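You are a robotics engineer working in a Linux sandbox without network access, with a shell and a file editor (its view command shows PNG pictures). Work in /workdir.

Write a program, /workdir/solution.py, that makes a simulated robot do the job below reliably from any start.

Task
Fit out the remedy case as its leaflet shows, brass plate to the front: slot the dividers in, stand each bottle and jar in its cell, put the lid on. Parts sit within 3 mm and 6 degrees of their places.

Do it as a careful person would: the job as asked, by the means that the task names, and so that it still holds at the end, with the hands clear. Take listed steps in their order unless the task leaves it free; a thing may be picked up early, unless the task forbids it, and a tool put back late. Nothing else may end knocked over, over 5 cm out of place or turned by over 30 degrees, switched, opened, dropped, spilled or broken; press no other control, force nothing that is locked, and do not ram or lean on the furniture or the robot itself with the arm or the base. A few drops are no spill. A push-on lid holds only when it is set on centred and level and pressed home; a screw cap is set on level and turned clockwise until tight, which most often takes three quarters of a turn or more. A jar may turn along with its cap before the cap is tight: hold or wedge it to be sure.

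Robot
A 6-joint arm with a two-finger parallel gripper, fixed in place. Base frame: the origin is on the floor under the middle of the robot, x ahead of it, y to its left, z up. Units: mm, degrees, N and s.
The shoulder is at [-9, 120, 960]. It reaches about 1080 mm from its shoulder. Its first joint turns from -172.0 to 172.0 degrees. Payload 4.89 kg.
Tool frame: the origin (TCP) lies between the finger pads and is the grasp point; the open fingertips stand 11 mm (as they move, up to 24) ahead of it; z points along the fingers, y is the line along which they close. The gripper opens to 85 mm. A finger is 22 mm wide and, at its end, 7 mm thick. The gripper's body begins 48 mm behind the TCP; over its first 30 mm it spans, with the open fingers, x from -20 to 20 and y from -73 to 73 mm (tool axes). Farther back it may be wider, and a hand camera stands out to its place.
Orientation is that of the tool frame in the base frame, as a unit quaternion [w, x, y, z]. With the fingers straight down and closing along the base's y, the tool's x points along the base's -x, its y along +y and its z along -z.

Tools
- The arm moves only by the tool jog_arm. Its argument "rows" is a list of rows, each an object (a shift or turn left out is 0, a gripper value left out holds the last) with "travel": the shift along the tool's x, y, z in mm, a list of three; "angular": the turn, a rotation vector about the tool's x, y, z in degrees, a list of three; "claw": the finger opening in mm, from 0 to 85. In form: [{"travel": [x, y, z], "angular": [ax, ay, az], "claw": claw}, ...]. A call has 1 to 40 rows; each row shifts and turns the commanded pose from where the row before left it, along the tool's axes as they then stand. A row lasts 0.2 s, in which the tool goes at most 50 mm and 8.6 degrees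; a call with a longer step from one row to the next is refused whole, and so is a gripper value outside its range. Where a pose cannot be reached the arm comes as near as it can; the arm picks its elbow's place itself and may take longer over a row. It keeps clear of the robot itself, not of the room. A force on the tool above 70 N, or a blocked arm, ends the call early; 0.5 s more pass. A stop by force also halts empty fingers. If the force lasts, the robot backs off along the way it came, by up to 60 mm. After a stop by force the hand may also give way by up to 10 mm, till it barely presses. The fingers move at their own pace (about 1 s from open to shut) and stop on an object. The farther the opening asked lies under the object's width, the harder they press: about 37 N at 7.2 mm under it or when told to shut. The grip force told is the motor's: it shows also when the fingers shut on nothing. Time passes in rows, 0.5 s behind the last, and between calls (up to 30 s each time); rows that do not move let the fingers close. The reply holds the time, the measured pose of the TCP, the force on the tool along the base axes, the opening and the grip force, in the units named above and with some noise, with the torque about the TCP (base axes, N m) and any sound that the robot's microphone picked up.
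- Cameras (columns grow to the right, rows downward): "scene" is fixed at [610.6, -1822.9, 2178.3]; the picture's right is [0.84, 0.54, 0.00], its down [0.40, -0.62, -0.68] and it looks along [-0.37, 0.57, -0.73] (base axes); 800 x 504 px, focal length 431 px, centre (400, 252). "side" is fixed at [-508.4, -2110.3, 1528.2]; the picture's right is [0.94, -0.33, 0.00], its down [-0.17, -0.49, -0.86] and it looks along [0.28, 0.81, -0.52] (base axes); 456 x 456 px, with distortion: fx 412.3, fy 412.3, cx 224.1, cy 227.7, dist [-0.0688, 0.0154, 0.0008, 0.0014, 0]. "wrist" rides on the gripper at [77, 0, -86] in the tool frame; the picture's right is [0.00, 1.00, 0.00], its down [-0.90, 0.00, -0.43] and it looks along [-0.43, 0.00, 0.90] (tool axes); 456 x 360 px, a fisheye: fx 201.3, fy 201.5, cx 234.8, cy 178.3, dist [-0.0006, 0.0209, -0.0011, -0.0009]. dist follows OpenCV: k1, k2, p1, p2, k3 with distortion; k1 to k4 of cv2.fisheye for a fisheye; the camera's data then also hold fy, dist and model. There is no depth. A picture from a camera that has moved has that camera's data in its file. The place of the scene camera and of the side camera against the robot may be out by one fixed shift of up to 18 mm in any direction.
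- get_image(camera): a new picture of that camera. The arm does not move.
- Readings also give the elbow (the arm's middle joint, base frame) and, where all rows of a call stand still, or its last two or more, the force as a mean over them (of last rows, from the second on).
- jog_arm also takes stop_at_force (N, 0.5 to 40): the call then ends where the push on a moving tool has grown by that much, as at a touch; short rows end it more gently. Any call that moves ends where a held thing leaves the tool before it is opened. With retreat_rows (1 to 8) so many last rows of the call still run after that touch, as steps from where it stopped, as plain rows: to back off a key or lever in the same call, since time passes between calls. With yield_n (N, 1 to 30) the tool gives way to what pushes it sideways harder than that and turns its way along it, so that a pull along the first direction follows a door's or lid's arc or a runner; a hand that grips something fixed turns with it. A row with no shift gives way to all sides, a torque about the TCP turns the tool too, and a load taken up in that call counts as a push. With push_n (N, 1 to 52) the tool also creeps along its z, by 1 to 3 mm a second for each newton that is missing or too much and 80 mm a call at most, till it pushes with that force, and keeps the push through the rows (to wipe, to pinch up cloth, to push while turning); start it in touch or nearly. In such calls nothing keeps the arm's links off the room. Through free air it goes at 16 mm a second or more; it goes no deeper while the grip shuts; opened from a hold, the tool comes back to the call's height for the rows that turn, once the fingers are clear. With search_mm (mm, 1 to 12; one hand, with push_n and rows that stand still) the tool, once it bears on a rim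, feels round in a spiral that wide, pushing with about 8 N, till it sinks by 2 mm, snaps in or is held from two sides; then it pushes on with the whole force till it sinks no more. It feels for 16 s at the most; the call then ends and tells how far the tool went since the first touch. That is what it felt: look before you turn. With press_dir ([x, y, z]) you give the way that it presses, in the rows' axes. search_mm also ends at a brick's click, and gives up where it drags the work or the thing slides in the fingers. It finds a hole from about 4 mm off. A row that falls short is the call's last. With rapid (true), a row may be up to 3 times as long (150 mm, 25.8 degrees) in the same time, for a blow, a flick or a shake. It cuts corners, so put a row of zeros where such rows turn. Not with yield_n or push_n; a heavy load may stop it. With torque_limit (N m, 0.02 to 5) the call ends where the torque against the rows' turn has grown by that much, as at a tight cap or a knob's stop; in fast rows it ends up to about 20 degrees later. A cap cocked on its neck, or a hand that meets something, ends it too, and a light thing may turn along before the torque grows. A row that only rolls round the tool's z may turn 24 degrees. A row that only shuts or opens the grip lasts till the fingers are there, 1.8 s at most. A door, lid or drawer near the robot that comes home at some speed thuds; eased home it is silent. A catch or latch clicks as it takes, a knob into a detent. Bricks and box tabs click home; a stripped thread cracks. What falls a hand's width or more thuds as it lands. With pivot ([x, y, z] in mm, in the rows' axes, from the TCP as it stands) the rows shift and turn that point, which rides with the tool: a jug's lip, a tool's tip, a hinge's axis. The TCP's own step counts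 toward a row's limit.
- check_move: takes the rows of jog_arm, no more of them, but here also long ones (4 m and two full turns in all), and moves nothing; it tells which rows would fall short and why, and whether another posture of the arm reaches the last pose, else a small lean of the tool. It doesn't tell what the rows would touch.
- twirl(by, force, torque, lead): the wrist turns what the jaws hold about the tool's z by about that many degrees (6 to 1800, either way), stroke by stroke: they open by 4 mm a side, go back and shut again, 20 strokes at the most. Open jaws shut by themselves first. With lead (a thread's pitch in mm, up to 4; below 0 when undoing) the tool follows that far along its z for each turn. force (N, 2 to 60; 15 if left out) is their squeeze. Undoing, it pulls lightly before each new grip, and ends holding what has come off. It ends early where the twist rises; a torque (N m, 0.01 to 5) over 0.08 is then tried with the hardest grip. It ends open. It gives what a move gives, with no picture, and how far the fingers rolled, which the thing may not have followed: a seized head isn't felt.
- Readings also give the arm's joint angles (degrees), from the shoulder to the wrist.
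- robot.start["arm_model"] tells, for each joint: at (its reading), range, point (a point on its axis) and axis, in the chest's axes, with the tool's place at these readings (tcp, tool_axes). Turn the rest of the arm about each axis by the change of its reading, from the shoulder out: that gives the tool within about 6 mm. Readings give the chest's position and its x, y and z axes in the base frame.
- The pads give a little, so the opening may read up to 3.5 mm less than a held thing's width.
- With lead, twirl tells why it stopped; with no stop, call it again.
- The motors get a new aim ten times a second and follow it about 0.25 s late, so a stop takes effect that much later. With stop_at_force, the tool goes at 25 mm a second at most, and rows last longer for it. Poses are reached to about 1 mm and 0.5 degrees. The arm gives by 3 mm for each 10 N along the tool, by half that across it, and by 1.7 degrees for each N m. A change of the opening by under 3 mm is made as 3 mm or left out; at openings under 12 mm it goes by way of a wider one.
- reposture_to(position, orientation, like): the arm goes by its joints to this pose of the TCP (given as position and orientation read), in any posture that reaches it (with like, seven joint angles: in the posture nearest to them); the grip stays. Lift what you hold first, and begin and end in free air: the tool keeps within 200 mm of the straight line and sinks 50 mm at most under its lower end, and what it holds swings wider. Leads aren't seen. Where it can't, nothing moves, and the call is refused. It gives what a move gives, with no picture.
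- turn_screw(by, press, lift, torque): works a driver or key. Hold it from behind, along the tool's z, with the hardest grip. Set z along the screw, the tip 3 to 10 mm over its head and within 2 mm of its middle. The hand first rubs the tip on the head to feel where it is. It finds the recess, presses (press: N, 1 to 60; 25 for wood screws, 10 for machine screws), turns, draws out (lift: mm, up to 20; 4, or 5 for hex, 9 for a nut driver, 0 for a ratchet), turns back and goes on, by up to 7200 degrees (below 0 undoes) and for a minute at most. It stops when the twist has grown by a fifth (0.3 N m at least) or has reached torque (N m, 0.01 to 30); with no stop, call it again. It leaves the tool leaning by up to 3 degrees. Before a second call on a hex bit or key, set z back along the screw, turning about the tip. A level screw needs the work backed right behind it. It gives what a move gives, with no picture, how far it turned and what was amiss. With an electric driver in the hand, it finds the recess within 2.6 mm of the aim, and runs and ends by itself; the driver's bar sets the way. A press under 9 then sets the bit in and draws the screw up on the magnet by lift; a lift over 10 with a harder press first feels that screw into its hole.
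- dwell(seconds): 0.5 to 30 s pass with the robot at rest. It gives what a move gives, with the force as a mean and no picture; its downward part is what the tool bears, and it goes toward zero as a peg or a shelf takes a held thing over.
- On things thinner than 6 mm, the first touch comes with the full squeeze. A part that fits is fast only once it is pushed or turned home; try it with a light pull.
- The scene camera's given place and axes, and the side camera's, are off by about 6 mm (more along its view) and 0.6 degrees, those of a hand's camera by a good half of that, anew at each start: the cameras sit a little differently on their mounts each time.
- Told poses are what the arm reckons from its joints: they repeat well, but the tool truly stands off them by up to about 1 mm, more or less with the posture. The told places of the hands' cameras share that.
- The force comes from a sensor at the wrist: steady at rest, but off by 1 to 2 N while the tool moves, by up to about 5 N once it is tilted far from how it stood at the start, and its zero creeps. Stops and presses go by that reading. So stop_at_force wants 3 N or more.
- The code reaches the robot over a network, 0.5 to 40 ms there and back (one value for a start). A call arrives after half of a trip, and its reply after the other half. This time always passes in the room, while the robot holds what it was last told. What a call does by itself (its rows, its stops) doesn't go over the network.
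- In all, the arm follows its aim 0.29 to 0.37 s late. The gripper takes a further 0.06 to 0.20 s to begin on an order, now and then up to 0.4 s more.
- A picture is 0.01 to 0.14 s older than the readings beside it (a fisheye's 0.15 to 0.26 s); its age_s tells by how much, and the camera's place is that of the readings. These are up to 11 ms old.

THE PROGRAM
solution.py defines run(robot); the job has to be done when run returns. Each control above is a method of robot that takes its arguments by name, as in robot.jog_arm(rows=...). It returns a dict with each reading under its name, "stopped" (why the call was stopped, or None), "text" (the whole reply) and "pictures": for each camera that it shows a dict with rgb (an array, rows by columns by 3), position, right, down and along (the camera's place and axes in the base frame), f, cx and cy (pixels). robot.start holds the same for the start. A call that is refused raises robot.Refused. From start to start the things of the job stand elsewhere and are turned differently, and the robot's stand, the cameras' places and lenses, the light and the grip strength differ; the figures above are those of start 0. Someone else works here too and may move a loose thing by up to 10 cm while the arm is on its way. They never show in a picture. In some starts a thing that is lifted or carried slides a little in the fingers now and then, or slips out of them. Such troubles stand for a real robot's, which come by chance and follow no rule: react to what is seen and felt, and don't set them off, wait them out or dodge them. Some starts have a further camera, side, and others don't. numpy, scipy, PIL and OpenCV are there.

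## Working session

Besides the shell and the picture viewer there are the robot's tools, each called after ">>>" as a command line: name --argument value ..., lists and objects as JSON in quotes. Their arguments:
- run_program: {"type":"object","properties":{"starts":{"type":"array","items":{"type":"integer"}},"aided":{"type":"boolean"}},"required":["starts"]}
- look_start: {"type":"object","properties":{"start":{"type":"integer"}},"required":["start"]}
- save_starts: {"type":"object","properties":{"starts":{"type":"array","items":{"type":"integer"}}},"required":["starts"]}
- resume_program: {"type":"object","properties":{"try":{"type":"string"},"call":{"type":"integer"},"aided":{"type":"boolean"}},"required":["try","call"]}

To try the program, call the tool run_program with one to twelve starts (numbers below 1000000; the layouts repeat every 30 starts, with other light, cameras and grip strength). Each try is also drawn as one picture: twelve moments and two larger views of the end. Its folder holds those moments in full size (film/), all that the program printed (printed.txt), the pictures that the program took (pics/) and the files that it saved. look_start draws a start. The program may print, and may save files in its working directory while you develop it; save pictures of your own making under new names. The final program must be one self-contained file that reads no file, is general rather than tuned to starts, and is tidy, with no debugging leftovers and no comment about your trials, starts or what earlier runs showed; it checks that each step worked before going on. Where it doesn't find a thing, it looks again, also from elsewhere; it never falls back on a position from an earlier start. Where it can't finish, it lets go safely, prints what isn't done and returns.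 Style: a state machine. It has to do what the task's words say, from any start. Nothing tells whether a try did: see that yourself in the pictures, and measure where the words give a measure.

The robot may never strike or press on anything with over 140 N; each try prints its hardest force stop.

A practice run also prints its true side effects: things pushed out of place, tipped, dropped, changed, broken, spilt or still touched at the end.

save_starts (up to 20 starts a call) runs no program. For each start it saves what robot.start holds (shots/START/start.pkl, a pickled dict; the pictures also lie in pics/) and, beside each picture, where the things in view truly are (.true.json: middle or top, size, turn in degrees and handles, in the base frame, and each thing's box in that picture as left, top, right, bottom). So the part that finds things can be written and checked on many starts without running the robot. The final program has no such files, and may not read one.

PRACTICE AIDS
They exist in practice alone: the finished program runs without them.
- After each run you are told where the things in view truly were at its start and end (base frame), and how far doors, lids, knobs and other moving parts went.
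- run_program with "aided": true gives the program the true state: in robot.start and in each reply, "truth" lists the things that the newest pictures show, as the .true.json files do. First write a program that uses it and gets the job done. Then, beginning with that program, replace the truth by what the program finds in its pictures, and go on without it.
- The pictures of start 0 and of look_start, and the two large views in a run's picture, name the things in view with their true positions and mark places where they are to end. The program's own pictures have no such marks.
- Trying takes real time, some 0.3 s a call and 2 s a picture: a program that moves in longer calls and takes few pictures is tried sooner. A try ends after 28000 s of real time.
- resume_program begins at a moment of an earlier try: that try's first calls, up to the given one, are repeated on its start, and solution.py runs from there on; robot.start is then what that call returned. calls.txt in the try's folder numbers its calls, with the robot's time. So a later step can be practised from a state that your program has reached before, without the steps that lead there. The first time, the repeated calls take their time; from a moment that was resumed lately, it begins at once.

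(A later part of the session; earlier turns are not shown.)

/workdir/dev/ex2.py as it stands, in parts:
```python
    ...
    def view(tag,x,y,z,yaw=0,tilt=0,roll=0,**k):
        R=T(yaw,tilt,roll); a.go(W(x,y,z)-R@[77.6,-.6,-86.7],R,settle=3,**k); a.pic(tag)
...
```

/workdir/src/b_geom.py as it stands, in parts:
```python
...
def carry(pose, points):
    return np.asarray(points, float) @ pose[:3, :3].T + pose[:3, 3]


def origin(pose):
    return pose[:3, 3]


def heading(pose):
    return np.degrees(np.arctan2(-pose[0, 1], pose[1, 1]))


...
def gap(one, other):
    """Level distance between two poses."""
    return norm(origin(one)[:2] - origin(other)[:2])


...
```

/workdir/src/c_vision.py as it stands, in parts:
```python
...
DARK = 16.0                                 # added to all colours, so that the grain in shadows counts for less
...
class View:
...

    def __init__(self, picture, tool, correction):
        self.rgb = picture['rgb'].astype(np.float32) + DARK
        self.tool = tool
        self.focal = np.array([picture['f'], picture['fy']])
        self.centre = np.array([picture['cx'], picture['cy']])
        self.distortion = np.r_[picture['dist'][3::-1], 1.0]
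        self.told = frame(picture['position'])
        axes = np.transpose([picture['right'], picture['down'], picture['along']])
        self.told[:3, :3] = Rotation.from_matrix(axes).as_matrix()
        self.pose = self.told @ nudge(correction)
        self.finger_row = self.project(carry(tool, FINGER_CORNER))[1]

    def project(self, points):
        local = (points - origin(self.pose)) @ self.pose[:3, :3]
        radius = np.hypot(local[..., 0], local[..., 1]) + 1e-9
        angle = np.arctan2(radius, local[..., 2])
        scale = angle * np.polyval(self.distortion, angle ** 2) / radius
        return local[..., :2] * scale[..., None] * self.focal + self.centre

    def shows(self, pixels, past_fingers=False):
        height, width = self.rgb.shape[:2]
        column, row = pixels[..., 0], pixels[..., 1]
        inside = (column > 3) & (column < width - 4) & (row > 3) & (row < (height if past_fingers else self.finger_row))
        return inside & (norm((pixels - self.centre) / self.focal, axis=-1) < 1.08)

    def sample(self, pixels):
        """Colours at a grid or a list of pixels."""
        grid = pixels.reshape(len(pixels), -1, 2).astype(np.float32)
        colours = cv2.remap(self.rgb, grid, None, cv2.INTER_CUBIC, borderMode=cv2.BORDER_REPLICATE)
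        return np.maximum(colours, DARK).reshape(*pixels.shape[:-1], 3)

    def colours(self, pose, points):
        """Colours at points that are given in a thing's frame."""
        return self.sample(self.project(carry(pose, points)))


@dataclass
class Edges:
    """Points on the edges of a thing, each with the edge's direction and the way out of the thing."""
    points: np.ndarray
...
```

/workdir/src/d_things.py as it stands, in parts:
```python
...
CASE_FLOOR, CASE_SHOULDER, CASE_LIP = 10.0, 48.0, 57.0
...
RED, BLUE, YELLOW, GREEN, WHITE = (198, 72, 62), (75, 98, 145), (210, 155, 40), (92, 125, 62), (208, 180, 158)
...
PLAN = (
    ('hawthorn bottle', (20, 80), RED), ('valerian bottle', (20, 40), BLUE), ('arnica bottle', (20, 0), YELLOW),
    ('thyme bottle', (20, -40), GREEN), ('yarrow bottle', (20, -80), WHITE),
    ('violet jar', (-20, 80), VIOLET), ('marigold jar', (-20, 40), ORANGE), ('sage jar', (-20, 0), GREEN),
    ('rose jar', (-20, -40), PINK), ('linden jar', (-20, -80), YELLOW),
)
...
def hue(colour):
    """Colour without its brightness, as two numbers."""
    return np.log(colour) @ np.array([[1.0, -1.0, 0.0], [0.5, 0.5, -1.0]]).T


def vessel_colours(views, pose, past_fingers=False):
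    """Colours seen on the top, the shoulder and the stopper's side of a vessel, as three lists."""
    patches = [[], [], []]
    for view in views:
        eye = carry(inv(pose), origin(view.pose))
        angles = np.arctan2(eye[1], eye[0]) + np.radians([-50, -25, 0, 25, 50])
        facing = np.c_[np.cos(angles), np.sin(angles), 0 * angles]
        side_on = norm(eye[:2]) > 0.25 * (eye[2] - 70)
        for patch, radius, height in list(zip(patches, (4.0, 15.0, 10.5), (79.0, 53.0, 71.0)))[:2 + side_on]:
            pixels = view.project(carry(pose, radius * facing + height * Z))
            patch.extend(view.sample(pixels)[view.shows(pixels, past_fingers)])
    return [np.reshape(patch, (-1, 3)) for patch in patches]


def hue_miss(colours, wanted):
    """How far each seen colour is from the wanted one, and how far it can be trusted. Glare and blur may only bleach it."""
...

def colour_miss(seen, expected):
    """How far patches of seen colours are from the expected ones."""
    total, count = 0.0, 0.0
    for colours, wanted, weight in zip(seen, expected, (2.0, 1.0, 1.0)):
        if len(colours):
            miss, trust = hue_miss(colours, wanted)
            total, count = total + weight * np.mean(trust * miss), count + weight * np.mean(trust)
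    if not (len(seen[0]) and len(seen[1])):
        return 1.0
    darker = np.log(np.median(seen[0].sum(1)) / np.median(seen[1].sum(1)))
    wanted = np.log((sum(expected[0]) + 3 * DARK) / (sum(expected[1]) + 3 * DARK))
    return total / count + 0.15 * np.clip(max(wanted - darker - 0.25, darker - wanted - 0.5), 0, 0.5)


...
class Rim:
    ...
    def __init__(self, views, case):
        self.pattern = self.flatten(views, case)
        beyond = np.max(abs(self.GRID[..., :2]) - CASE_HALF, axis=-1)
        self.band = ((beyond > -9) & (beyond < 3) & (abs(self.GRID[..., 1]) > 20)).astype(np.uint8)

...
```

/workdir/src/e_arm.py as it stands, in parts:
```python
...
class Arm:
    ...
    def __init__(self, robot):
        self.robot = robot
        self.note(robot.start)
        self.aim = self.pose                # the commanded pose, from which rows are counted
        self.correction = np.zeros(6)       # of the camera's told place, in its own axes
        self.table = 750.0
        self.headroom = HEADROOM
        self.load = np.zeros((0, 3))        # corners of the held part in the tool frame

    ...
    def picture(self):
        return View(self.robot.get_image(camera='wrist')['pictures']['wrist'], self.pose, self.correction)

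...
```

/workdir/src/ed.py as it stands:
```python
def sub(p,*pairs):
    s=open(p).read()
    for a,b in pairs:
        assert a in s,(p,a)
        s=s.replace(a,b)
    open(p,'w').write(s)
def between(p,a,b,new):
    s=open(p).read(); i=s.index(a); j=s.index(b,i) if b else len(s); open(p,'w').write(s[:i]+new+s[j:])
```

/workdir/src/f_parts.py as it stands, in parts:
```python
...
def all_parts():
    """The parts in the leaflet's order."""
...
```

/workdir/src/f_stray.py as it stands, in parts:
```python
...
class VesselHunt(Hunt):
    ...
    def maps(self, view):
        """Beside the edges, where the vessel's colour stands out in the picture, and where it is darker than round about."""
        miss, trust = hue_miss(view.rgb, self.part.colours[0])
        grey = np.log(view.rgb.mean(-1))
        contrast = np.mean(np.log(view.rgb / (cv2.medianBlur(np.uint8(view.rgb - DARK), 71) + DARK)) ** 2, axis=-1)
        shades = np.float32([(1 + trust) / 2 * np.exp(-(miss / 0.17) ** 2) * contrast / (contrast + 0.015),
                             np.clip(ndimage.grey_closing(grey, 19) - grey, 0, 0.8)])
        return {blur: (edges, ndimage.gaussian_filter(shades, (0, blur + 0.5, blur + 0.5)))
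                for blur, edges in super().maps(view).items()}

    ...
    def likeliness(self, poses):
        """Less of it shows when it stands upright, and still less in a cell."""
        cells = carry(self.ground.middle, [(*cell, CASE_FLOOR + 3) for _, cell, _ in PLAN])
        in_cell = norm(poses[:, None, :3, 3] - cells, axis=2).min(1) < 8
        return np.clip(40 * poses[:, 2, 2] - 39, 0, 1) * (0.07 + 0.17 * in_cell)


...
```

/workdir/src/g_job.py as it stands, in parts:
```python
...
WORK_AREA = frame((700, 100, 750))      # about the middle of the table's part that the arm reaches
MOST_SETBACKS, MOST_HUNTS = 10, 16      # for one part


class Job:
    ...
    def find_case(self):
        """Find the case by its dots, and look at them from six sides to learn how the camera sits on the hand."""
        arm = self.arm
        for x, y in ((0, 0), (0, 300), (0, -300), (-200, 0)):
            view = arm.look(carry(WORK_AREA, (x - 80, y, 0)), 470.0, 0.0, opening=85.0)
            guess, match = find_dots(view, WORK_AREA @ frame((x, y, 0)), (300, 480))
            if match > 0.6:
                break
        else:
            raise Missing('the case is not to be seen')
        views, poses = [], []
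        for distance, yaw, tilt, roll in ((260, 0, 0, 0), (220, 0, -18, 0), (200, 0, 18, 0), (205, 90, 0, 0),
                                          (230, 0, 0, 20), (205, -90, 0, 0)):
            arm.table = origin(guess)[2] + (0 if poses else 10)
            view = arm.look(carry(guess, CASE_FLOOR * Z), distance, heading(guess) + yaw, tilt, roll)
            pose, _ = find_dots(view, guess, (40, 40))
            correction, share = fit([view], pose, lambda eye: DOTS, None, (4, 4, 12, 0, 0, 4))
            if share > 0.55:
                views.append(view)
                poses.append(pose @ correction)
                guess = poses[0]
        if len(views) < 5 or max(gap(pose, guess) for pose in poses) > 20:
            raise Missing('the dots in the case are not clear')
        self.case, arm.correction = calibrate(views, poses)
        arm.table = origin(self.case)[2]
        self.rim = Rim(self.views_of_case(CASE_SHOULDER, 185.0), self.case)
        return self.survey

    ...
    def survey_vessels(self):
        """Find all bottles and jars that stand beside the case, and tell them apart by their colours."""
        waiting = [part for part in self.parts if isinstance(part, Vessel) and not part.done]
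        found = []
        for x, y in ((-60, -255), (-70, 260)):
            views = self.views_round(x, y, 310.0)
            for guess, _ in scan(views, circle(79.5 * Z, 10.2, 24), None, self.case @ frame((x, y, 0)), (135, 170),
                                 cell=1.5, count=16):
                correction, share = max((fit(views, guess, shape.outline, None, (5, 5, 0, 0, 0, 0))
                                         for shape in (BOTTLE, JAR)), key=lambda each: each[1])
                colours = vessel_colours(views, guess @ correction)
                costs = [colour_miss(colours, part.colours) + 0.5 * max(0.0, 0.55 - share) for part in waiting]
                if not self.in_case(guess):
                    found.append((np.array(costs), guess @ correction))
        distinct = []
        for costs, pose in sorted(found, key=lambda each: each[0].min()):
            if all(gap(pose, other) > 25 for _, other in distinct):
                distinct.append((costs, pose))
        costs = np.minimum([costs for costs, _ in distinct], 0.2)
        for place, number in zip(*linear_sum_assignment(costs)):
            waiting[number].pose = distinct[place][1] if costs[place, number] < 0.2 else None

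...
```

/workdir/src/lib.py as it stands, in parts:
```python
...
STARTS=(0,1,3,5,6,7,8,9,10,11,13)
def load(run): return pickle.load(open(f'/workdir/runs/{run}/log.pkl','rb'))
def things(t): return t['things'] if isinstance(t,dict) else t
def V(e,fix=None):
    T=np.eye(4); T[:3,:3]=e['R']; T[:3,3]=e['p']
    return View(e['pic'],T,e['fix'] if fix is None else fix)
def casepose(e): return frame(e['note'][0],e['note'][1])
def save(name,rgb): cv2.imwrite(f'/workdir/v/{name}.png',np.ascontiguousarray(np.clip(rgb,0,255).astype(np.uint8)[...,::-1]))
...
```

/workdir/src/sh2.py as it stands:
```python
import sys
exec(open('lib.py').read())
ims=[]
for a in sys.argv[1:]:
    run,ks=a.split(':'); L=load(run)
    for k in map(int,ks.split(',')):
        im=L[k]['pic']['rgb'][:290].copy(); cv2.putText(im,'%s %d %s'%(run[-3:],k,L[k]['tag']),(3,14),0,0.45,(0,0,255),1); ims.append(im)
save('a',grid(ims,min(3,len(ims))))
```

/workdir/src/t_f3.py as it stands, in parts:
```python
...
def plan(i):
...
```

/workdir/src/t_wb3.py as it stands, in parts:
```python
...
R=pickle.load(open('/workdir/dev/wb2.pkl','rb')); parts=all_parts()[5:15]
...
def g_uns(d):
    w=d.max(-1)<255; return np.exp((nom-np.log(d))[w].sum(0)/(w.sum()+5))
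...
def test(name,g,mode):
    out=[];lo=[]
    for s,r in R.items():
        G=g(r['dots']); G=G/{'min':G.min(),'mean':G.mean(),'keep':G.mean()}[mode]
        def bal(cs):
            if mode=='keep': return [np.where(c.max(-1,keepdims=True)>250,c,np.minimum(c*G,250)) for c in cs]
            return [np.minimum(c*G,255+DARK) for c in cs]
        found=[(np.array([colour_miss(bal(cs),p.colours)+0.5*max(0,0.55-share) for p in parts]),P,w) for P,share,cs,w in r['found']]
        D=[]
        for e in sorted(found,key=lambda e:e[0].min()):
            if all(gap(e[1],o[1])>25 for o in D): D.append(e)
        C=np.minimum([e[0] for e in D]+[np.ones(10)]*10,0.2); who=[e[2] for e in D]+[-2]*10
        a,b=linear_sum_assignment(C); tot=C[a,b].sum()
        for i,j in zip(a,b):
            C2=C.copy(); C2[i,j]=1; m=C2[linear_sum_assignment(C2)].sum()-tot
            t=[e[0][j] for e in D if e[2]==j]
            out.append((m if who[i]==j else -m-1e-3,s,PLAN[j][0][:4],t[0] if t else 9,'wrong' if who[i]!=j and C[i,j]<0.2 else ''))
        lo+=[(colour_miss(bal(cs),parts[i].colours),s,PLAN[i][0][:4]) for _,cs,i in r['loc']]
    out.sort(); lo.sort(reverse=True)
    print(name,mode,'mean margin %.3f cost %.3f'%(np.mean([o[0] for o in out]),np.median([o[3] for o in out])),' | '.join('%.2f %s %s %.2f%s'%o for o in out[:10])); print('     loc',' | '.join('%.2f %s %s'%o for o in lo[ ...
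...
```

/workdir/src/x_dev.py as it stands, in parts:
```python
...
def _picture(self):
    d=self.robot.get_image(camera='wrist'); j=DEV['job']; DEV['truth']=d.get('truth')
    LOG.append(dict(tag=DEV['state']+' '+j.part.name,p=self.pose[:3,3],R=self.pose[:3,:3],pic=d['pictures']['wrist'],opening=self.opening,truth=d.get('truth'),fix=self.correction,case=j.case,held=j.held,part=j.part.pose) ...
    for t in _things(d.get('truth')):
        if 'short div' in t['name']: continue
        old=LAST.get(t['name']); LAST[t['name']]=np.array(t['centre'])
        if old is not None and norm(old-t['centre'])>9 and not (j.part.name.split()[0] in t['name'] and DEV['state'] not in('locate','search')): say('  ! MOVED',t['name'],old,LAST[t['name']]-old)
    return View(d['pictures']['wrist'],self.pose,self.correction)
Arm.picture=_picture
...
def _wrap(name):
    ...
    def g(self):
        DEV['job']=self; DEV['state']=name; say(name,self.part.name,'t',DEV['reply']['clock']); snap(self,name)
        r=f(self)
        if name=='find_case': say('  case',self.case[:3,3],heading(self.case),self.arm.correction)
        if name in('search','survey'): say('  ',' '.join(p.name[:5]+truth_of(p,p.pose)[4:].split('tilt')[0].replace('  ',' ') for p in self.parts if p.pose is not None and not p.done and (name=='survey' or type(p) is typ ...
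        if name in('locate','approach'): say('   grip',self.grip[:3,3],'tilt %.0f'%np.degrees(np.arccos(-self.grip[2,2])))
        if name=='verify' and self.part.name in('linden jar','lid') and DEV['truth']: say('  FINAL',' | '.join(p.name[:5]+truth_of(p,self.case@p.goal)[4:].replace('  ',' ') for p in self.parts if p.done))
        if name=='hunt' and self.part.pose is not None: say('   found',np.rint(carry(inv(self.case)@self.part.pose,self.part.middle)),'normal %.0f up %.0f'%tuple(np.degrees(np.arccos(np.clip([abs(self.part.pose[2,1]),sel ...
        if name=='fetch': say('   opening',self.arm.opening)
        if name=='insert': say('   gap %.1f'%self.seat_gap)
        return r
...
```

View /workdir/v/a.png

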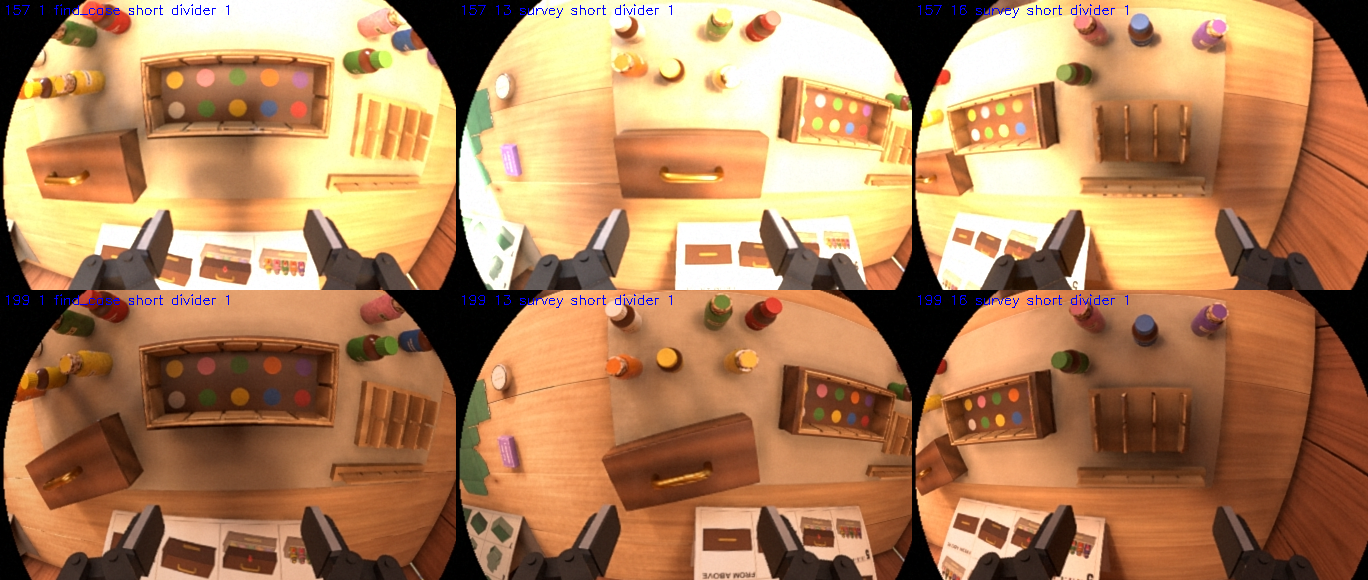

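```bash
cd /workdir/src; cat > t_wb4.py <<'E'
from t_wb3 import *
H={i:[] for i in range(10)}
def desc(cs,p): 
    return ' '.join('%s n%d m%.2f g%.1f'%(np.median(c,0).astype(int) if len(c) else '-',len(c),np.mean(hue_miss(c,w)[0]) if len(c) else 0,np.mean(c.max(1)>250) if len(c) else 0) for c,w in zip(cs,p.colours))
for s,r in R.items():
    G=g_uns(r['dots']); G/=G.min(); bal=lambda cs:[np.minimum(c*G,255+DARK) for c in cs]
    for i,p in enumerate(parts):
        es=[(colour_miss(bal(cs),p.colours)+0.5*max(0,0.55-share),share,bal(cs)) for P,share,cs,w in r['found'] if w==i]
        if not es: print(s,p.name,'NONE'); continue
        c,share,cs=min(es,key=first)
        H[i].append([np.median(hue(x[x.max(1)<250]),0) if (x.max(1,initial=0)<250).sum()>2 else [np.nan]*2 for x in cs])
        if c>0.165: print(s,p.name,'%.2f share %.2f'%(c,share),desc(cs,p))
    for share,cs,i in r['loc']:
        c=colour_miss(bal(cs),parts[i].colours)
        if c>0.2: print('   LOC',s,parts[i].name,'%.2f share %.2f'%(c,share),desc(bal(cs),parts[i]))
for i,p in enumerate(parts): print(p.name,np.nanmean(H[i],0).ravel(),'nom',hue(np.array(p.colours)+DARK).ravel(),'sd',np.nanstd(H[i],0).ravel())
E
python t_wb4.py 2>&1 | grep -v Warn
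```

```text
104 rose jar 0.19 share 0.44 [271 237 241] n15 m0.02 g1.0 [186 118 106] n15 m0.11 g0.1 [164  98  72] n10 m0.17 g0.2
109 rose jar 0.18 share 0.38 [270 224 223] n15 m0.02 g1.0 [206 153 121] n15 m0.12 g0.3 [148  97  69] n10 m0.09 g0.2
150 rose jar 0.20 share 0.44 [246 157 164] n15 m0.01 g0.5 [118  70  60] n15 m0.14 g0.0 [102  67  48] n10 m0.15 g0.0
151 rose jar 0.19 share 0.42 [192 113 114] n15 m0.04 g0.0 [100  62  51] n15 m0.13 g0.0 [84 51 36] n10 m0.17 g0.0
154 linden jar 0.18 share 0.47 [247 253 158] n15 m0.19 g0.7 [181 138  58] n15 m0.07 g0.1 [145 107  84] n10 m0.05 g0.0
157 marigold jar 0.17 share 0.45 [270 249 124] n15 m0.20 g1.0 [267 179  90] n15 m0.10 g0.9 [254 207 173] n10 m0.06 g0.5
157 linden jar 0.17 share 0.37 [271 271 271] n15 m0.08 g1.0 [270 271 114] n15 m0.13 g0.9 [267 271 233] n10 m0.06 g0.7
159 rose jar 0.21 share 0.49 [271 187 188] n15 m0.02 g1.0 [132  79  62] n15 m0.15 g0.0 [119  73  46] n10 m0.18 g0.0
   LOC 163 thyme bottle 0.34 share 0.29 [270 225 168] n5 m0.32 g1.0 [164 207 105] n5 m0.36 g0.0 [271 229 174] n5 m0.30 g0.8
   LOC 163 thyme bottle 0.30 share 0.42 [112 138 173] n5 m0.38 g0.0 [110 140  65] n5 m0.32 g0.0 [155 213  96] n5 m0.12 g0.0
   LOC 163 thyme bottle 0.25 share 0.28 [221 187 139] n5 m0.28 g0.0 [87 68 46] n5 m0.21 g0.0 [ 85 111  52] n5 m0.13 g0.0
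   LOC 184 marigold jar 0.31 share 0.66 [249 231 179] n5 m0.33 g0.2 [250 252 206] n5 m0.11 g0.6 - n0 m0.00 g0.0
186 rose jar 0.23 share 0.52 [265 205 203] n15 m0.09 g0.7 [135  80  68] n15 m0.13 g0.0 [110  65  42] n10 m0.20 g0.1
   LOC 188 marigold jar 0.31 share 0.70 [245 188 121] n5 m0.29 g0.0 [247 227 174] n5 m0.32 g0.2 - n0 m0.00 g0.0
   LOC 193 violet jar 0.22 share 0.77 [116  89 163] n5 m0.20 g0.0 [178 150 224] n5 m0.20 g0.0 - n0 m0.00 g0.0
   LOC 193 violet jar 0.21 share 0.67 [121  90 168] n5 m0.19 g0.0 [192 154 271] n5 m0.17 g0.8 [257 239 206] n5 m0.07 g0.8
90 rose jar 0.21 share 0.45 [270 205 206] n15 m0.02 g1.0 [153  97  77] n15 m0.15 g0.1 [150  99  68] n10 m0.16 g0.2
91 rose jar 0.23 share 0.45 [236 173 177] n15 m0.04 g0.3 [97 59 47] n15 m0.17 g0.0 [91 61 40] n10 m0.15 g0.0
91 linden jar 0.17 share 0.54 [258 253 138] n15 m0.18 g0.7 [258 267 156] n15 m0.07 g0.6 [142 110  72] n10 m0.14 g0.2
hawthorn bottle [0.79 0.56 0.4  0.61 0.88 0.75] nom [0.89 0.56 0.42 0.56 0.89 0.56] sd [0.11 0.06 0.04 0.05 0.05 0.05]
valerian bottle [-0.19 -0.42  0.42  0.5   0.03 -0.16] nom [-0.23 -0.46  0.42  0.56 -0.23 -0.46] sd [0.06 0.09 0.04 0.06 0.05 0.09]
arnica bottle [0.28 1.42 0.46 0.69 0.25 1.15] nom [0.28 1.26 0.42 0.56 0.28 1.26] sd [0.06 0.17 0.03 0.07 0.05 0.12]
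thyme bottle [-0.24  0.47  0.43  0.55 -0.09  0.59] nom [-0.27  0.46  0.42  0.56 -0.27  0.46] sd [0.06 0.05 0.04 0.07 0.08 0.06]
yarrow bottle [0.12 0.18 0.41 0.59 0.21 0.36] nom [0.13 0.19 0.42 0.56 0.13 0.19] sd [0.04 0.05 0.04 0.06 0.03 0.07]
violet jar [ 0.4  -0.26  0.35 -0.08  0.31  0.44] nom [ 0.41 -0.28  0.41 -0.28  0.29  0.43] sd [0.04 0.05 0.04 0.06 0.03 0.07]
marigold jar [0.64 1.24 0.58 0.97 0.32 0.49] nom [0.69 1.22 0.69 1.22 0.29 0.43] sd [0.05 0.1  0.03 0.06 0.05 0.09]
sage jar [-0.27  0.49 -0.02  0.54  0.32  0.6 ] nom [-0.27  0.46 -0.27  0.46  0.29  0.43] sd [0.03 0.03 0.03 0.03 0.04 0.07]
rose jar [0.51 0.21 0.48 0.36 0.44 0.58] nom [0.49 0.19 0.49 0.19 0.29 0.43] sd [0.08 0.06 0.04 0.06 0.03 0.07]
linden jar [0.15 0.95 0.28 0.96 0.29 0.51] nom [0.28 1.26 0.28 1.26 0.29 0.43] sd [0.09 0.28 0.04 0.07 0.05 0.09]
```

```bash
cd /workdir/src; cat > t_wb5.py <<'E'
import t_wb3
from t_wb3 import *
def mk(lo,hi,d0=0.65):
    def hue_miss(colours, wanted):
        glare = np.clip((colours.max(-1)-lo)/(hi-lo),0,1)
        pale = (1-glare[..., None])*hue(np.array(WHITE) + DARK)
        hues, full = hue(colours) - pale, hue(np.array(wanted) + DARK) - pale
        depth = np.clip(np.sum(hues * full, -1) / (np.sum(full * full, -1) + 1e-6), d0-(d0-0.1)*glare, 1.25)
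        return np.minimum(norm((hues - depth[..., None] * full) * [1.0, 0.6], axis=-1), 0.4), 1-0.7*glare
    return hue_miss
for a in ((249.9,250.1),(225,255),(200,255),(215,245),(200,240)):
    t_wb3.hue_miss=mk(*a); test(str(a),g_uns,'min')
    F=[];Xc=[];Lx=[]
    for s,r in R.items():
        G=g_uns(r['dots']); G/=G.min(); bal=lambda cs:[np.minimum(c*G,255+DARK) for c in cs]
        tr=[P for P,_,_,w in r['found'] if w>=0]
        for P,share,cs,w in r['found']:
            c=np.array([colour_miss(bal(cs),p.colours)+0.5*max(0,0.55-share) for p in parts])
            if w<0 and min(gap(P,t) for t in tr)>25: F.append((c.min(),s,PLAN[c.argmin()][0][:4],share))
            if w>=0: c[w]=9; Xc.append((c.min(),s,PLAN[w][0][:4],PLAN[c.argmin()][0][:4]))
        for _,cs,i in r['loc']: Lx+=[colour_miss(bal(cs),p.colours) for k,p in enumerate(parts) if k!=i]
    print('   false',' | '.join('%.2f %s %s %.2f'%f for f in sorted(F)[:8]),[sum(f[0]<t for f in F) for t in(.2,.22,.25)]); print('   cross',' | '.join('%.2f %s %s>%s'%f for f in sorted(Xc)[:6]),'loc cross pass %.2f'%np.mean(np.array(Lx)<0.3))
E
python t_wb5.py; grep -n "locate thyme" -A4 ../runs/0*start163/dev.txt | tail -40
```

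```text
(249.9, 250.1) min mean margin 0.119 cost 0.074 0.00 159 rose 0.21 | 0.00 186 rose 0.23 | 0.00 90 rose 0.21 | 0.00 91 rose 0.23 | 0.00 150 rose 0.20 | 0.01 104 rose 0.19 | 0.01 151 rose 0.19 | 0.02 154 lind 0.18 | 0.02 109 rose 0.18 | 0.03 184 arni 0.12
     loc 0.34 163 thym | 0.31 184 mari | 0.31 188 mari | 0.30 163 thym | 0.25 163 thym | 0.22 193 viol
   false 0.21 194 lind 0.28 | 0.23 92 lind 0.27 | 0.23 96 arni 0.23 | 0.23 159 mari 0.30 | 0.23 104 lind 0.17 | 0.24 92 mari 0.38 | 0.25 107 mari 0.31 | 0.25 165 rose 0.31 [np.int64(0), np.int64(1), np.int64(8)]
   cross 0.09 92 mari>lind | 0.10 184 mari>lind | 0.10 184 arni>thym | 0.11 163 yarr>arni | 0.11 106 arni>yarr | 0.12 184 yarr>arni loc cross pass 0.25
(225, 255) min mean margin 0.120 cost 0.072 0.00 150 rose 0.21 | 0.00 159 rose 0.21 | 0.00 90 rose 0.21 | 0.00 91 rose 0.23 | 0.00 186 rose 0.20 | 0.01 104 rose 0.19 | 0.01 151 rose 0.19 | 0.02 184 arni 0.12 | 0.02 184 yarr 0.07 | 0.02 109 rose 0.18
     loc 0.33 163 thym | 0.30 163 thym | 0.25 163 thym | 0.22 193 viol | 0.20 193 viol | 0.18 157 vale
   false 0.20 194 lind 0.28 | 0.21 107 mari 0.31 | 0.22 92 lind 0.27 | 0.23 91 lind 0.19 | 0.23 96 arni 0.23 | 0.23 194 rose 0.27 | 0.23 159 mari 0.30 | 0.23 189 lind 0.32 [np.int64(0), np.int64(2), np.int64(13)]
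   cross 0.09 92 mari>lind | 0.10 157 yarr>thym | 0.10 184 yarr>arni | 0.10 184 mari>lind | 0.10 92 yarr>arni | 0.10 184 arni>thym loc cross pass 0.26
(200, 255) min mean margin 0.119 cost 0.072 0.00 150 rose 0.21 | 0.00 159 rose 0.21 | 0.00 90 rose 0.21 | 0.00 91 rose 0.23 | 0.01 104 rose 0.19 | 0.01 151 rose 0.19 | 0.01 186 rose 0.19 | 0.02 184 arni 0.10 | 0.02 184 yarr 0.07 | 0.03 109 rose 0.17
     loc 0.33 163 thym | 0.30 163 thym | 0.23 163 thym | 0.21 193 viol | 0.20 193 viol | 0.18 157 vale
   false 0.19 194 lind 0.28 | 0.19 189 mari 0.32 | 0.20 107 mari 0.31 | 0.21 194 rose 0.27 | 0.21 92 lind 0.27 | 0.22 96 arni 0.23 | 0.22 104 mari 0.24 | 0.22 104 mari 0.24 [np.int64(2), np.int64(6), np.int64(19)]
   cross 0.08 104 yarr>arni | 0.09 184 yarr>arni | 0.09 92 mari>lind | 0.09 183 yarr>arni | 0.10 157 yarr>thym | 0.10 92 yarr>arni loc cross pass 0.27
(215, 245) min mean margin 0.119 cost 0.072 -0.00 91 rose 0.23 | 0.00 150 rose 0.21 | 0.00 159 rose 0.21 | 0.00 90 rose 0.21 | 0.01 104 rose 0.19 | 0.01 151 rose 0.19 | 0.01 186 rose 0.19 | 0.02 109 rose 0.18 | 0.03 184 arni 0.11 | 0.03 184 yarr 0.06
     loc 0.33 163 thym | 0.30 163 thym | 0.24 163 thym | 0.21 193 viol | 0.20 193 viol | 0.18 157 vale
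   false 0.20 194 lind 0.28 | 0.20 189 mari 0.32 | 0.20 107 mari 0.31 | 0.21 194 rose 0.27 | 0.22 92 lind 0.27 | 0.22 96 arni 0.23 | 0.23 91 lind 0.19 | 0.23 104 mari 0.24 [np.int64(1), np.int64(4), np.int64(17)]
   cross 0.09 184 yarr>arni | 0.09 92 mari>lind | 0.09 157 yarr>vale | 0.10 92 yarr>arni | 0.10 104 yarr>arni | 0.10 184 mari>lind loc cross pass 0.26
(200, 240) min mean margin 0.118 cost 0.073 0.00 150 rose 0.22 | 0.00 159 rose 0.22 | 0.00 90 rose 0.21 | 0.00 91 rose 0.24 | 0.01 186 rose 0.19 | 0.01 151 rose 0.19 | 0.01 104 rose 0.19 | 0.02 184 arni 0.10 | 0.02 184 yarr 0.06 | 0.03 109 rose 0.17
     loc 0.33 163 thym | 0.31 163 thym | 0.23 163 thym | 0.21 193 viol | 0.20 193 viol | 0.18 157 vale
   false 0.19 194 lind 0.28 | 0.20 189 mari 0.32 | 0.20 194 rose 0.27 | 0.20 107 mari 0.31 | 0.21 92 lind 0.27 | 0.22 96 arni 0.23 | 0.22 104 mari 0.24 | 0.23 104 mari 0.24 [np.int64(2), np.int64(6), np.int64(20)]
   cross 0.07 104 yarr>arni | 0.08 184 yarr>arni | 0.08 183 yarr>arni | 0.09 92 mari>lind | 0.09 157 yarr>vale | 0.09 159 yarr>arni loc cross pass 0.28
97:locate thyme bottle t 505.0
98-   fit #107  [0.6 0.3 0.  0.  0.  0. ] 0.60 true [-0.2 -0.3 -0.9] tilt 0 col 0.11
99-   fit #108  [-1.1 -0.5  0.   0.   0.   0. ] 0.57 true [ 0.9  0.2 -0.9] tilt 0 col 0.12
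100-   fit #108  [-0.2  0.3  0.   0.   0.   0. ] 0.55 true [ 1.1 -0.1 -0.9] tilt 0 col 0.14
101-   grip [ 0.  0. 86.] tilt 0
--
106:locate thyme bottle t 520.0
107-   fit #109  [-2.4  0.3  0.   0.   0.   0. ] 0.54 true [  5.2  -1.5 -30.6] tilt 0 col 0.15
108-   fit #110  [ 0.7 -1.3  0.   0.   0.   0. ] 0.27 true [  4.4  -0.2 -30.6] tilt 0
109-  ! trouble it is not where it was
110-CASE thyme bottle natural Missing [-56 159  38] 0
```

```bash
cd /workdir/src; python - <<'E'
from ed import *
between('d_things.py','def hue_miss','def colour_miss','''def glare(colours):
    """How much colours may be washed out, from 0 to 1."""
    return np.clip((colours.max(-1) - 225) / 30, 0, 1)


def colour_balance(views, case):
    """Gains for red, green and blue that give the dots in the case the colours of the plan."""
    seen = np.array([view.colours(case, [(*cell, CASE_FLOOR) for _, cell, _ in PLAN]) for view in views])
    ratios = np.log((np.array([colour for *_, colour in PLAN]) + DARK) / seen)[glare(seen) < 1]
    gains = np.exp(ratios.sum(0) / (len(ratios) + 5))
    return gains / gains.min()


def hue_miss(colours, wanted):
    """How far each seen colour is from the wanted one, and how far it can be trusted. Glare and blur may only bleach it."""
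    washed = glare(colours)
    pale = (1 - washed[..., None]) * hue(np.array(WHITE) + DARK)
    hues, full = hue(colours) - pale, hue(np.array(wanted) + DARK) - pale
    depth = np.clip(np.sum(hues * full, -1) / (np.sum(full * full, -1) + 1e-6), 0.65 - 0.55 * washed, 1.25)
    return np.minimum(norm((hues - depth[..., None] * full) * [1.0, 0.6], axis=-1), 0.4), 1 - 0.7 * washed


''')
sub('d_things.py',("patch.extend(view.sample(pixels)[view.shows(pixels, past_fingers)])","patch.extend(view.balanced(view.sample(pixels))[view.shows(pixels, past_fingers)])"))
sub('c_vision.py',("def __init__(self, picture, tool, correction):","def __init__(self, picture, tool, correction, gains):"),
("        self.tool = tool\n","        self.tool, self.gains = tool, gains\n"),
('''        return self.sample(self.project(carry(pose, points)))
''','''        return self.sample(self.project(carry(pose, points)))

    def balanced(self, colours):
        """Colours without the cast of the light and the camera."""
        return np.minimum(colours * self.gains, 255 + DARK)
'''))
sub('e_arm.py',("self.pose, self.correction)","self.pose, self.correction, self.gains)"),
("        self.table = 750.0\n","        self.gains = np.ones(3)             # that balance its colours\n        self.table = 750.0\n"))
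sub('g_job.py',("        arm.table = origin(self.case)[2]\n","        arm.table, arm.gains = origin(self.case)[2], colour_balance(views, self.case)\n"))
sub('f_stray.py',("hue_miss(view.rgb, self","hue_miss(view.balanced(view.rgb), self"),("0.07 + 0.17 * in_cell","0.07 + 0.13 * in_cell"))
sub('x_dev.py',("self.pose,self.correction)","self.pose,self.correction,self.gains)"),("fix=self.correction,","fix=self.correction,gains=self.gains,"),("heading(self.case),self.arm.correction)","heading(self.case),self.arm.correction,np.rint(100*self.arm.gains))"))
sub('lib.py',("e['fix'] if fix is None else fix)","e['fix'] if fix is None else fix,e.get('gains',np.ones(3)))"),
("def load(run): return pickle.load(open(f'/workdir/runs/{run}/log.pkl','rb'))",'''def load(run):
    L=pickle.load(open(f'/workdir/runs/{run}/log.pkl','rb'))
    if 'gains' not in L[0] and len(L)>12 and L[6]['tag'].startswith('find_case') and L[10].get('case') is not None:
        g=colour_balance([V(e,L[10]['fix']) for e in L[1:7]],L[10]['case'])
        for e in L: e['gains']=g
    return L'''))
E
for v in "0.5 0.55 0.2" "1.0 0.48 0.23" "0.8 0.5 0.23" "1.2 0.45 0.22"; do set -- $v; sed "s/0.5\*max(0,0.55-share)/$1*max(0,$2-share)/; s/\*10,0.2)/*10,$3)/; s/C\[i,j\]<0.2/C[i,j]<$3/" t_wb3.py > t_wb3b.py;  sed "s/t_wb3/t_wb3b/; s/0.5\*max(0,0.55-share)/$1*max(0,$2-share)/; s/^for a in .*/for a in ((225,255),):/" t_wb5.py > t_wb5b.py; python t_wb5b.py; done; rm t_wb3b.py t_wb5b.py; cat t_vr.py
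```

```text
(225, 255) min mean margin 0.120 cost 0.072 0.00 150 rose 0.21 | 0.00 159 rose 0.21 | 0.00 90 rose 0.21 | 0.00 91 rose 0.23 | 0.00 186 rose 0.20 | 0.01 104 rose 0.19 | 0.01 151 rose 0.19 | 0.02 184 arni 0.12 | 0.02 184 yarr 0.07 | 0.02 109 rose 0.18
     loc 0.33 163 thym | 0.30 163 thym | 0.25 163 thym | 0.22 193 viol | 0.20 193 viol | 0.18 157 vale
   false 0.20 194 lind 0.28 | 0.21 107 mari 0.31 | 0.22 92 lind 0.27 | 0.23 91 lind 0.19 | 0.23 96 arni 0.23 | 0.23 194 rose 0.27 | 0.23 159 mari 0.30 | 0.23 189 lind 0.32 [np.int64(0), np.int64(2), np.int64(13)]
   cross 0.09 92 mari>lind | 0.10 157 yarr>thym | 0.10 184 yarr>arni | 0.10 184 mari>lind | 0.10 92 yarr>arni | 0.10 184 arni>thym loc cross pass 0.26
(225, 255) min mean margin 0.153 cost 0.070 0.02 184 arni 0.12 | 0.02 184 yarr 0.07 | 0.03 91 rose 0.20 | 0.04 90 rose 0.19 | 0.04 150 rose 0.19 | 0.04 109 rose 0.19 | 0.05 157 lind 0.18 | 0.05 159 rose 0.18 | 0.05 157 mari 0.15 | 0.05 151 rose 0.18
     loc 0.33 163 thym | 0.30 163 thym | 0.25 163 thym | 0.22 193 viol | 0.20 193 viol | 0.18 157 vale
   false 0.26 92 mari 0.38 | 0.26 107 mari 0.31 | 0.27 194 lind 0.28 | 0.27 106 mari 0.39 | 0.28 189 lind 0.32 | 0.28 159 mari 0.30 | 0.29 189 mari 0.34 | 0.29 165 rose 0.34 [np.int64(0), np.int64(0), np.int64(0)]
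   cross 0.07 157 yarr>thym | 0.08 92 mari>lind | 0.10 184 yarr>arni | 0.10 184 mari>lind | 0.10 92 yarr>arni | 0.10 184 arni>thym loc cross pass 0.26
(225, 255) min mean margin 0.152 cost 0.071 0.02 91 rose 0.21 | 0.02 184 arni 0.12 | 0.02 184 yarr 0.07 | 0.03 90 rose 0.20 | 0.03 150 rose 0.20 | 0.04 159 rose 0.19 | 0.04 151 rose 0.19 | 0.04 109 rose 0.19 | 0.04 104 rose 0.19 | 0.05 186 rose 0.18
     loc 0.33 163 thym | 0.30 163 thym | 0.25 163 thym | 0.22 193 viol | 0.20 193 viol | 0.18 157 vale
   false 0.24 194 lind 0.28 | 0.24 107 mari 0.31 | 0.25 92 mari 0.38 | 0.26 189 lind 0.32 | 0.27 159 mari 0.30 | 0.27 92 lind 0.27 | 0.27 106 mari 0.39 | 0.28 194 rose 0.27 [np.int64(0), np.int64(0), np.int64(2)]
   cross 0.07 157 yarr>thym | 0.08 92 mari>lind | 0.10 184 yarr>arni | 0.10 184 mari>lind | 0.10 92 yarr>arni | 0.10 184 arni>thym loc cross pass 0.26
(225, 255) min mean margin 0.144 cost 0.070 0.02 184 arni 0.12 | 0.02 184 yarr 0.07 | 0.04 159 rose 0.18 | 0.04 186 rose 0.18 | 0.04 91 rose 0.18 | 0.05 109 rose 0.17 | 0.05 157 lind 0.17 | 0.05 157 mari 0.12 | 0.06 150 rose 0.16 | 0.06 90 rose 0.16
     loc 0.33 163 thym | 0.30 163 thym | 0.25 163 thym | 0.22 193 viol | 0.20 193 viol | 0.18 157 vale
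   false 0.24 92 mari 0.38 | 0.25 106 mari 0.39 | 0.26 107 mari 0.31 | 0.27 194 lind 0.28 | 0.27 189 lind 0.32 | 0.28 189 mari 0.34 | 0.28 159 mari 0.30 | 0.28 165 rose 0.34 [np.int64(0), np.int64(0), np.int64(1)]
   cross 0.07 157 yarr>thym | 0.08 92 mari>lind | 0.10 184 yarr>arni | 0.10 184 mari>lind | 0.10 92 yarr>arni | 0.10 184 arni>thym loc cross pass 0.26
import sys
exec(open('lib.py').read())
cv2.setNumThreads(1)
cl=functools.lru_cache(1)(load)
def cases(pat):
    out=[]
    for f in sorted(glob.glob(f'/workdir/runs/{pat}/snap.pkl')):
        run=f.split('/')[3]; S=[s for s in pickle.load(open(f,'rb')) if s['state']=='hunt']
        import re
        blocks=open(f.replace('snap.pkl','dev.txt')).read().split('\nhunt ')[1:]
        out+=[(run,s,int(re.search(r'refine #(\d+)',b).group(1))-10) for s,b in zip(S,blocks) if 5<=s['n']<15 and 'refine' in b]
    return out
def one(k):
    run,s,i=CS[k]; L=cl(run); parts=all_parts(); parts[0].rack.pose,parts[4].rack.pose=s['racks']
    for q in s['parts']:
        p=[p for p in parts if np.allclose(p.goal,q['goal'])][0]; p.pose,p.done=q['pose'],q['done']
    part=[p for p in parts if p.name==L[i]['tag'][5:]][0]; case=L[i]['case']; others=[p for p in parts if p is not part and p.pose is not None]; G=Ground.round_case(case,parts[:5],others)
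    tr=lambda p:([t for e in L[i:i+10] for t in things(e['truth']) if p.name.split()[0] in t['name']] or [dict(centre=[0,0,0],tilt=0)])[-1]
    t=tr(part); views=[V(e) for e in L[i:i+10]]; vs=[p for p in others if isinstance(p,Vessel)]; txt=''
    for o in parts:
        if o is not part and o.pose is None:
            P=VesselHunt(o,vs,G,views).best_guess(); txt+=' | %s %s'%(o.name[:5],None if P is None else np.rint(carry(P,o.middle)-tr(o)['centre']).astype(int))
    H=VesselHunt(part,vs,G,views); s0=H.score(H.poses,H.MEDIUM); d=norm(carry_all(H.poses,part.middle[None])[:,0]-t['centre'],axis=1)
    rank=[n for n,p in enumerate(H.places()) if norm(p-t['centre'])<45]; res=[]
    for j in range(i+10,i+22,4):
        es=L[j:j+4]
        if len(es)<4 or any(e['tag']!=L[i]['tag'] for e in es): break
        cv=[V(e) for e in es]; pl=[carry(v.tool,CAMERA+215*Z) for v in cv]
        if norm((pl[0]-pl[1])[:2])>30: break
        pl=np.min(pl,0)
        if not H.in_range(pl[None])[0]: continue
        q,P=H.refine(pl,cv); res.append('%.2f(%d)'%(q,min(999,norm(carry(P,part.middle)-t['centre']))))
    return '%d %s %s t%d rank %s wide %.2f/%.2f %s%s'%(k,run[-3:],part.name[:6],t['tilt'],rank,s0[d<20].max(initial=-1),s0[d>60].max(initial=-1),' '.join(res),txt)
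if __name__=='__main__':
    CS=cases(sys.argv[1]); ks=eval(sys.argv[2]) if len(sys.argv)>2 else range(len(CS))
    from multiprocessing import Pool
    for x in Pool(2).imap(one,ks,2): print(x,flush=True)
```

```bash
cd /workdir/src; python - <<'E'
from ed import *
sub('g_job.py',("0.5 * max(0.0, 0.55 - share)","max(0.0, 0.48 - share)"),("distinct], 0.2)","distinct], WORST_MATCH)"),("number] < 0.2 else","number] < WORST_MATCH else"),
("# for one part\n","# for one part\nWORST_MATCH = 0.23                      # of a vessel's colours and outline with what is seen\n"))
E
cat > t_wb6.py <<'E'
from t_wb3 import *
O=[];S=[]
for s,r in R.items():
    G=g_uns(r['dots']); G/=G.min(); bal=lambda cs:[np.minimum(c*G,255+DARK) for c in cs]
    for i,p in enumerate(parts):
        es=[bal(cs) for sh,cs,k in r['loc'] if k==i][:2]
        if len(es)<2: continue
        cs=[np.vstack(x) for x in zip(*es)]; c=np.array([colour_miss(cs,q.colours) for q in parts]); own=c[i]; c[i]=9
        O.append((c.min()-own,s,p.name[:4],parts[c.argmin()].name[:4],own))
        sv=max([(sh,bal(cs)) for P,sh,cs,w in r['found'] if w==i],key=first)[1]; c=np.array([colour_miss(sv,q.colours) for q in parts]); own=c[i]; c[i]=9
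        S.append((c.min()-own,s,p.name[:4],parts[c.argmin()].name[:4],own))
        if s=='184' and i in(2,4): print(p.name,[x.astype(int).tolist() for x in sv[::2]])
for A in (S,O): print(len(A),' | '.join('%.2f %s %s>%s %.2f'%o for o in sorted(A)[:14]))
E
python t_wb6.py;  python sh2.py 030_start184:12,13,14
```

```text
arnica bottle [[[261, 271, 243], [260, 271, 241], [255, 267, 238], [258, 271, 242], [258, 270, 239], [270, 271, 248], [270, 271, 248], [269, 271, 249], [270, 271, 250], [270, 271, 253], [269, 271, 237], [271, 271, 241], [270, 271, 242], [270, 271, 241], [270, 271, 239]], [[223, 212, 129], [271, 271, 271], [270, 271, 271], [269, 271, 271], [271, 271, 271]]]
yarrow bottle [[[260, 271, 265], [259, 271, 271], [257, 266, 270], [258, 269, 271], [258, 271, 271], [269, 271, 271], [269, 271, 271], [267, 271, 271], [268, 271, 271], [269, 271, 271], [271, 271, 271], [271, 271, 271], [270, 271, 271], [270, 271, 271], [269, 271, 271]], [[247, 185, 133], [244, 180, 120], [236, 188, 132], [261, 248, 217], [271, 271, 271], [207, 161, 115], [227, 199, 162], [271, 271, 271], [269, 271, 271], [270, 271, 271]]]
331 -0.04 159 rose>hawt 0.18 | -0.02 184 arni>thym 0.12 | -0.01 186 rose>hawt 0.18 | 0.01 92 mari>lind 0.07 | 0.01 159 yarr>arni 0.10 | 0.01 151 rose>hawt 0.12 | 0.02 163 rose>hawt 0.13 | 0.02 150 rose>hawt 0.15 | 0.02 184 mari>lind 0.08 | 0.02 161 rose>hawt 0.13 | 0.02 157 yarr>thym 0.05 | 0.03 186 yarr>arni 0.10 | 0.03 184 yarr>arni 0.07 | 0.04 97 rose>hawt 0.14
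331 -0.03 92 mari>lind 0.08 | -0.02 197 yarr>vale 0.04 | -0.02 188 yarr>vale 0.04 | -0.02 163 mari>lind 0.07 | -0.01 193 yarr>vale 0.08 | -0.00 159 yarr>thym 0.04 | 0.00 157 yarr>vale 0.05 | 0.00 184 mari>lind 0.07 | 0.00 184 arni>mari 0.09 | 0.00 163 yarr>thym 0.04 | 0.01 197 mari>lind 0.07 | 0.01 186 yarr>thym 0.05 | 0.02 94 yarr>vale 0.03 | 0.03 199 yarr>thym 0.03
```

View /workdir/v/a.png

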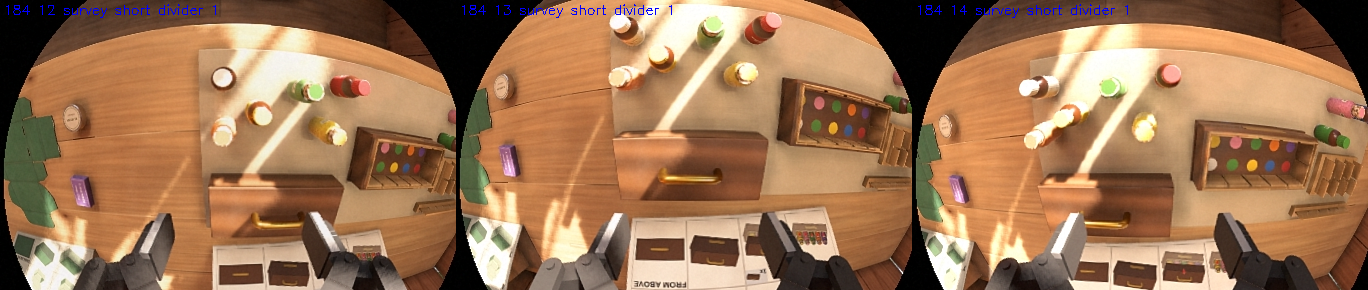

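```bash
cd /workdir/src; cat > t_wb7.py <<'E'
exec(open('lib.py').read())
R=pickle.load(open('/workdir/dev/wb2.pkl','rb')); parts=all_parts()[5:15]
def label(views,pose):
    out=[]
    for view in views:
        eye = carry(inv(pose), origin(view.pose))
        angles = np.arctan2(eye[1], eye[0]) + np.radians([-50, -25, 0, 25, 50])
        facing = np.c_[np.cos(angles), np.sin(angles), 0 * angles]
        if norm(eye[:2]) > 0.25 * (eye[2] - 70):
            px=view.project(carry(pose,16*facing+25*Z)); out.extend(view.balanced(view.sample(px))[view.shows(px)])
    return np.reshape(out,(-1,3))
A={}
for s,r in R.items():
    d=pickle.load(open(f'/workdir/dev/sv_{s}.pkl','rb')); L=d['L']; case=d['case']
    g=colour_balance([V(e,d['fix']) for e in L[1:7]],case)
    for e in L: e['gains']=g
    vs=[[V(e) for e in L[12:15]],[V(e) for e in L[15:18]]]
    A[s]=[(P,sh,vessel_colours(v,P)+[label(v,P)],w) for P,sh,_,w in r['found'] for v in [vs[int((inv(case)@P)[1,3]>0)]]]
def cm(seen, expected,W):
    total, count = 0.0, 0.0
    for colours, wanted, weight in zip(seen, expected+expected[:1], W):
        if len(colours):
            miss, trust = hue_miss(colours, wanted)
            total, count = total + weight * np.mean(trust * miss), count + weight * np.mean(trust)
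    if not (len(seen[0]) and len(seen[1])): return 1.0
    darker = np.log(np.median(seen[0].sum(1)) / np.median(seen[1].sum(1)))
    wanted = np.log((sum(expected[0]) + 3 * DARK) / (sum(expected[1]) + 3 * DARK))
    return total / count + 0.15 * np.clip(max(wanted - darker - 0.25, darker - wanted - 0.5), 0, 0.5)
for W in ((2,1,1,0),(2,1,1,.5),(2,1,1,1),(3,1,1,1)):
    out=[];F=[]
    for s,fs in A.items():
        found=[(np.array([cm(cs,p.colours,W)+max(0,0.48-sh) for p in parts]),P,w) for P,sh,cs,w in fs]; D=[]
        for e in sorted(found,key=lambda e:e[0].min()):
            if all(gap(e[1],o[1])>25 for o in D): D.append(e)
        F+=[e[0].min() for e in D if e[2]<0]
        C=np.minimum([e[0] for e in D]+[np.ones(10)]*10,0.23); who=[e[2] for e in D]+[-2]*10
        a,b=linear_sum_assignment(C); tot=C[a,b].sum()
        for i,j in zip(a,b):
            C2=C.copy(); C2[i,j]=1; m=C2[linear_sum_assignment(C2)].sum()-tot; out.append((m if who[i]==j else -m-1e-3,s,PLAN[j][0][:4],C[i,j]))
    print(W,np.mean([o[0] for o in out]),' | '.join('%.3f %s %s %.2f'%o for o in sorted(out)[:10]),np.sort(F)[:4])
E
python t_wb7.py
```

```text
(2, 1, 1, 0) 0.15260301450148755 0.019 184 arni 0.12 | 0.019 184 yarr 0.07 | 0.026 91 rose 0.20 | 0.038 90 rose 0.19 | 0.038 150 rose 0.19 | 0.040 109 rose 0.19 | 0.046 157 lind 0.18 | 0.046 159 rose 0.18 | 0.046 157 mari 0.15 | 0.047 151 rose 0.18 [0.26 0.26 0.27 0.27]
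(2, 1, 1, 0.5) 0.1459974523088558 0.023 91 rose 0.21 | 0.032 184 arni 0.12 | 0.032 184 yarr 0.10 | 0.035 90 rose 0.19 | 0.036 150 rose 0.19 | 0.037 109 rose 0.19 | 0.042 151 rose 0.19 | 0.044 157 lind 0.19 | 0.044 159 rose 0.19 | 0.052 186 rose 0.18 [0.27 0.27 0.28 0.28]
(2, 1, 1, 1) 0.14011168744005817 0.022 91 rose 0.21 | 0.033 90 rose 0.20 | 0.034 109 rose 0.20 | 0.034 150 rose 0.20 | 0.037 151 rose 0.19 | 0.042 157 lind 0.19 | 0.043 184 arni 0.11 | 0.043 184 yarr 0.12 | 0.043 159 rose 0.19 | 0.053 186 rose 0.18 [0.27 0.28 0.28 0.29]
(3, 1, 1, 1) 0.14617511405015532 0.033 91 rose 0.20 | 0.042 109 rose 0.19 | 0.042 157 lind 0.19 | 0.043 90 rose 0.19 | 0.045 184 arni 0.10 | 0.045 184 yarr 0.11 | 0.045 150 rose 0.18 | 0.048 151 rose 0.18 | 0.051 159 rose 0.18 | 0.061 186 rose 0.17 [0.27 0.27 0.28 0.29]
```

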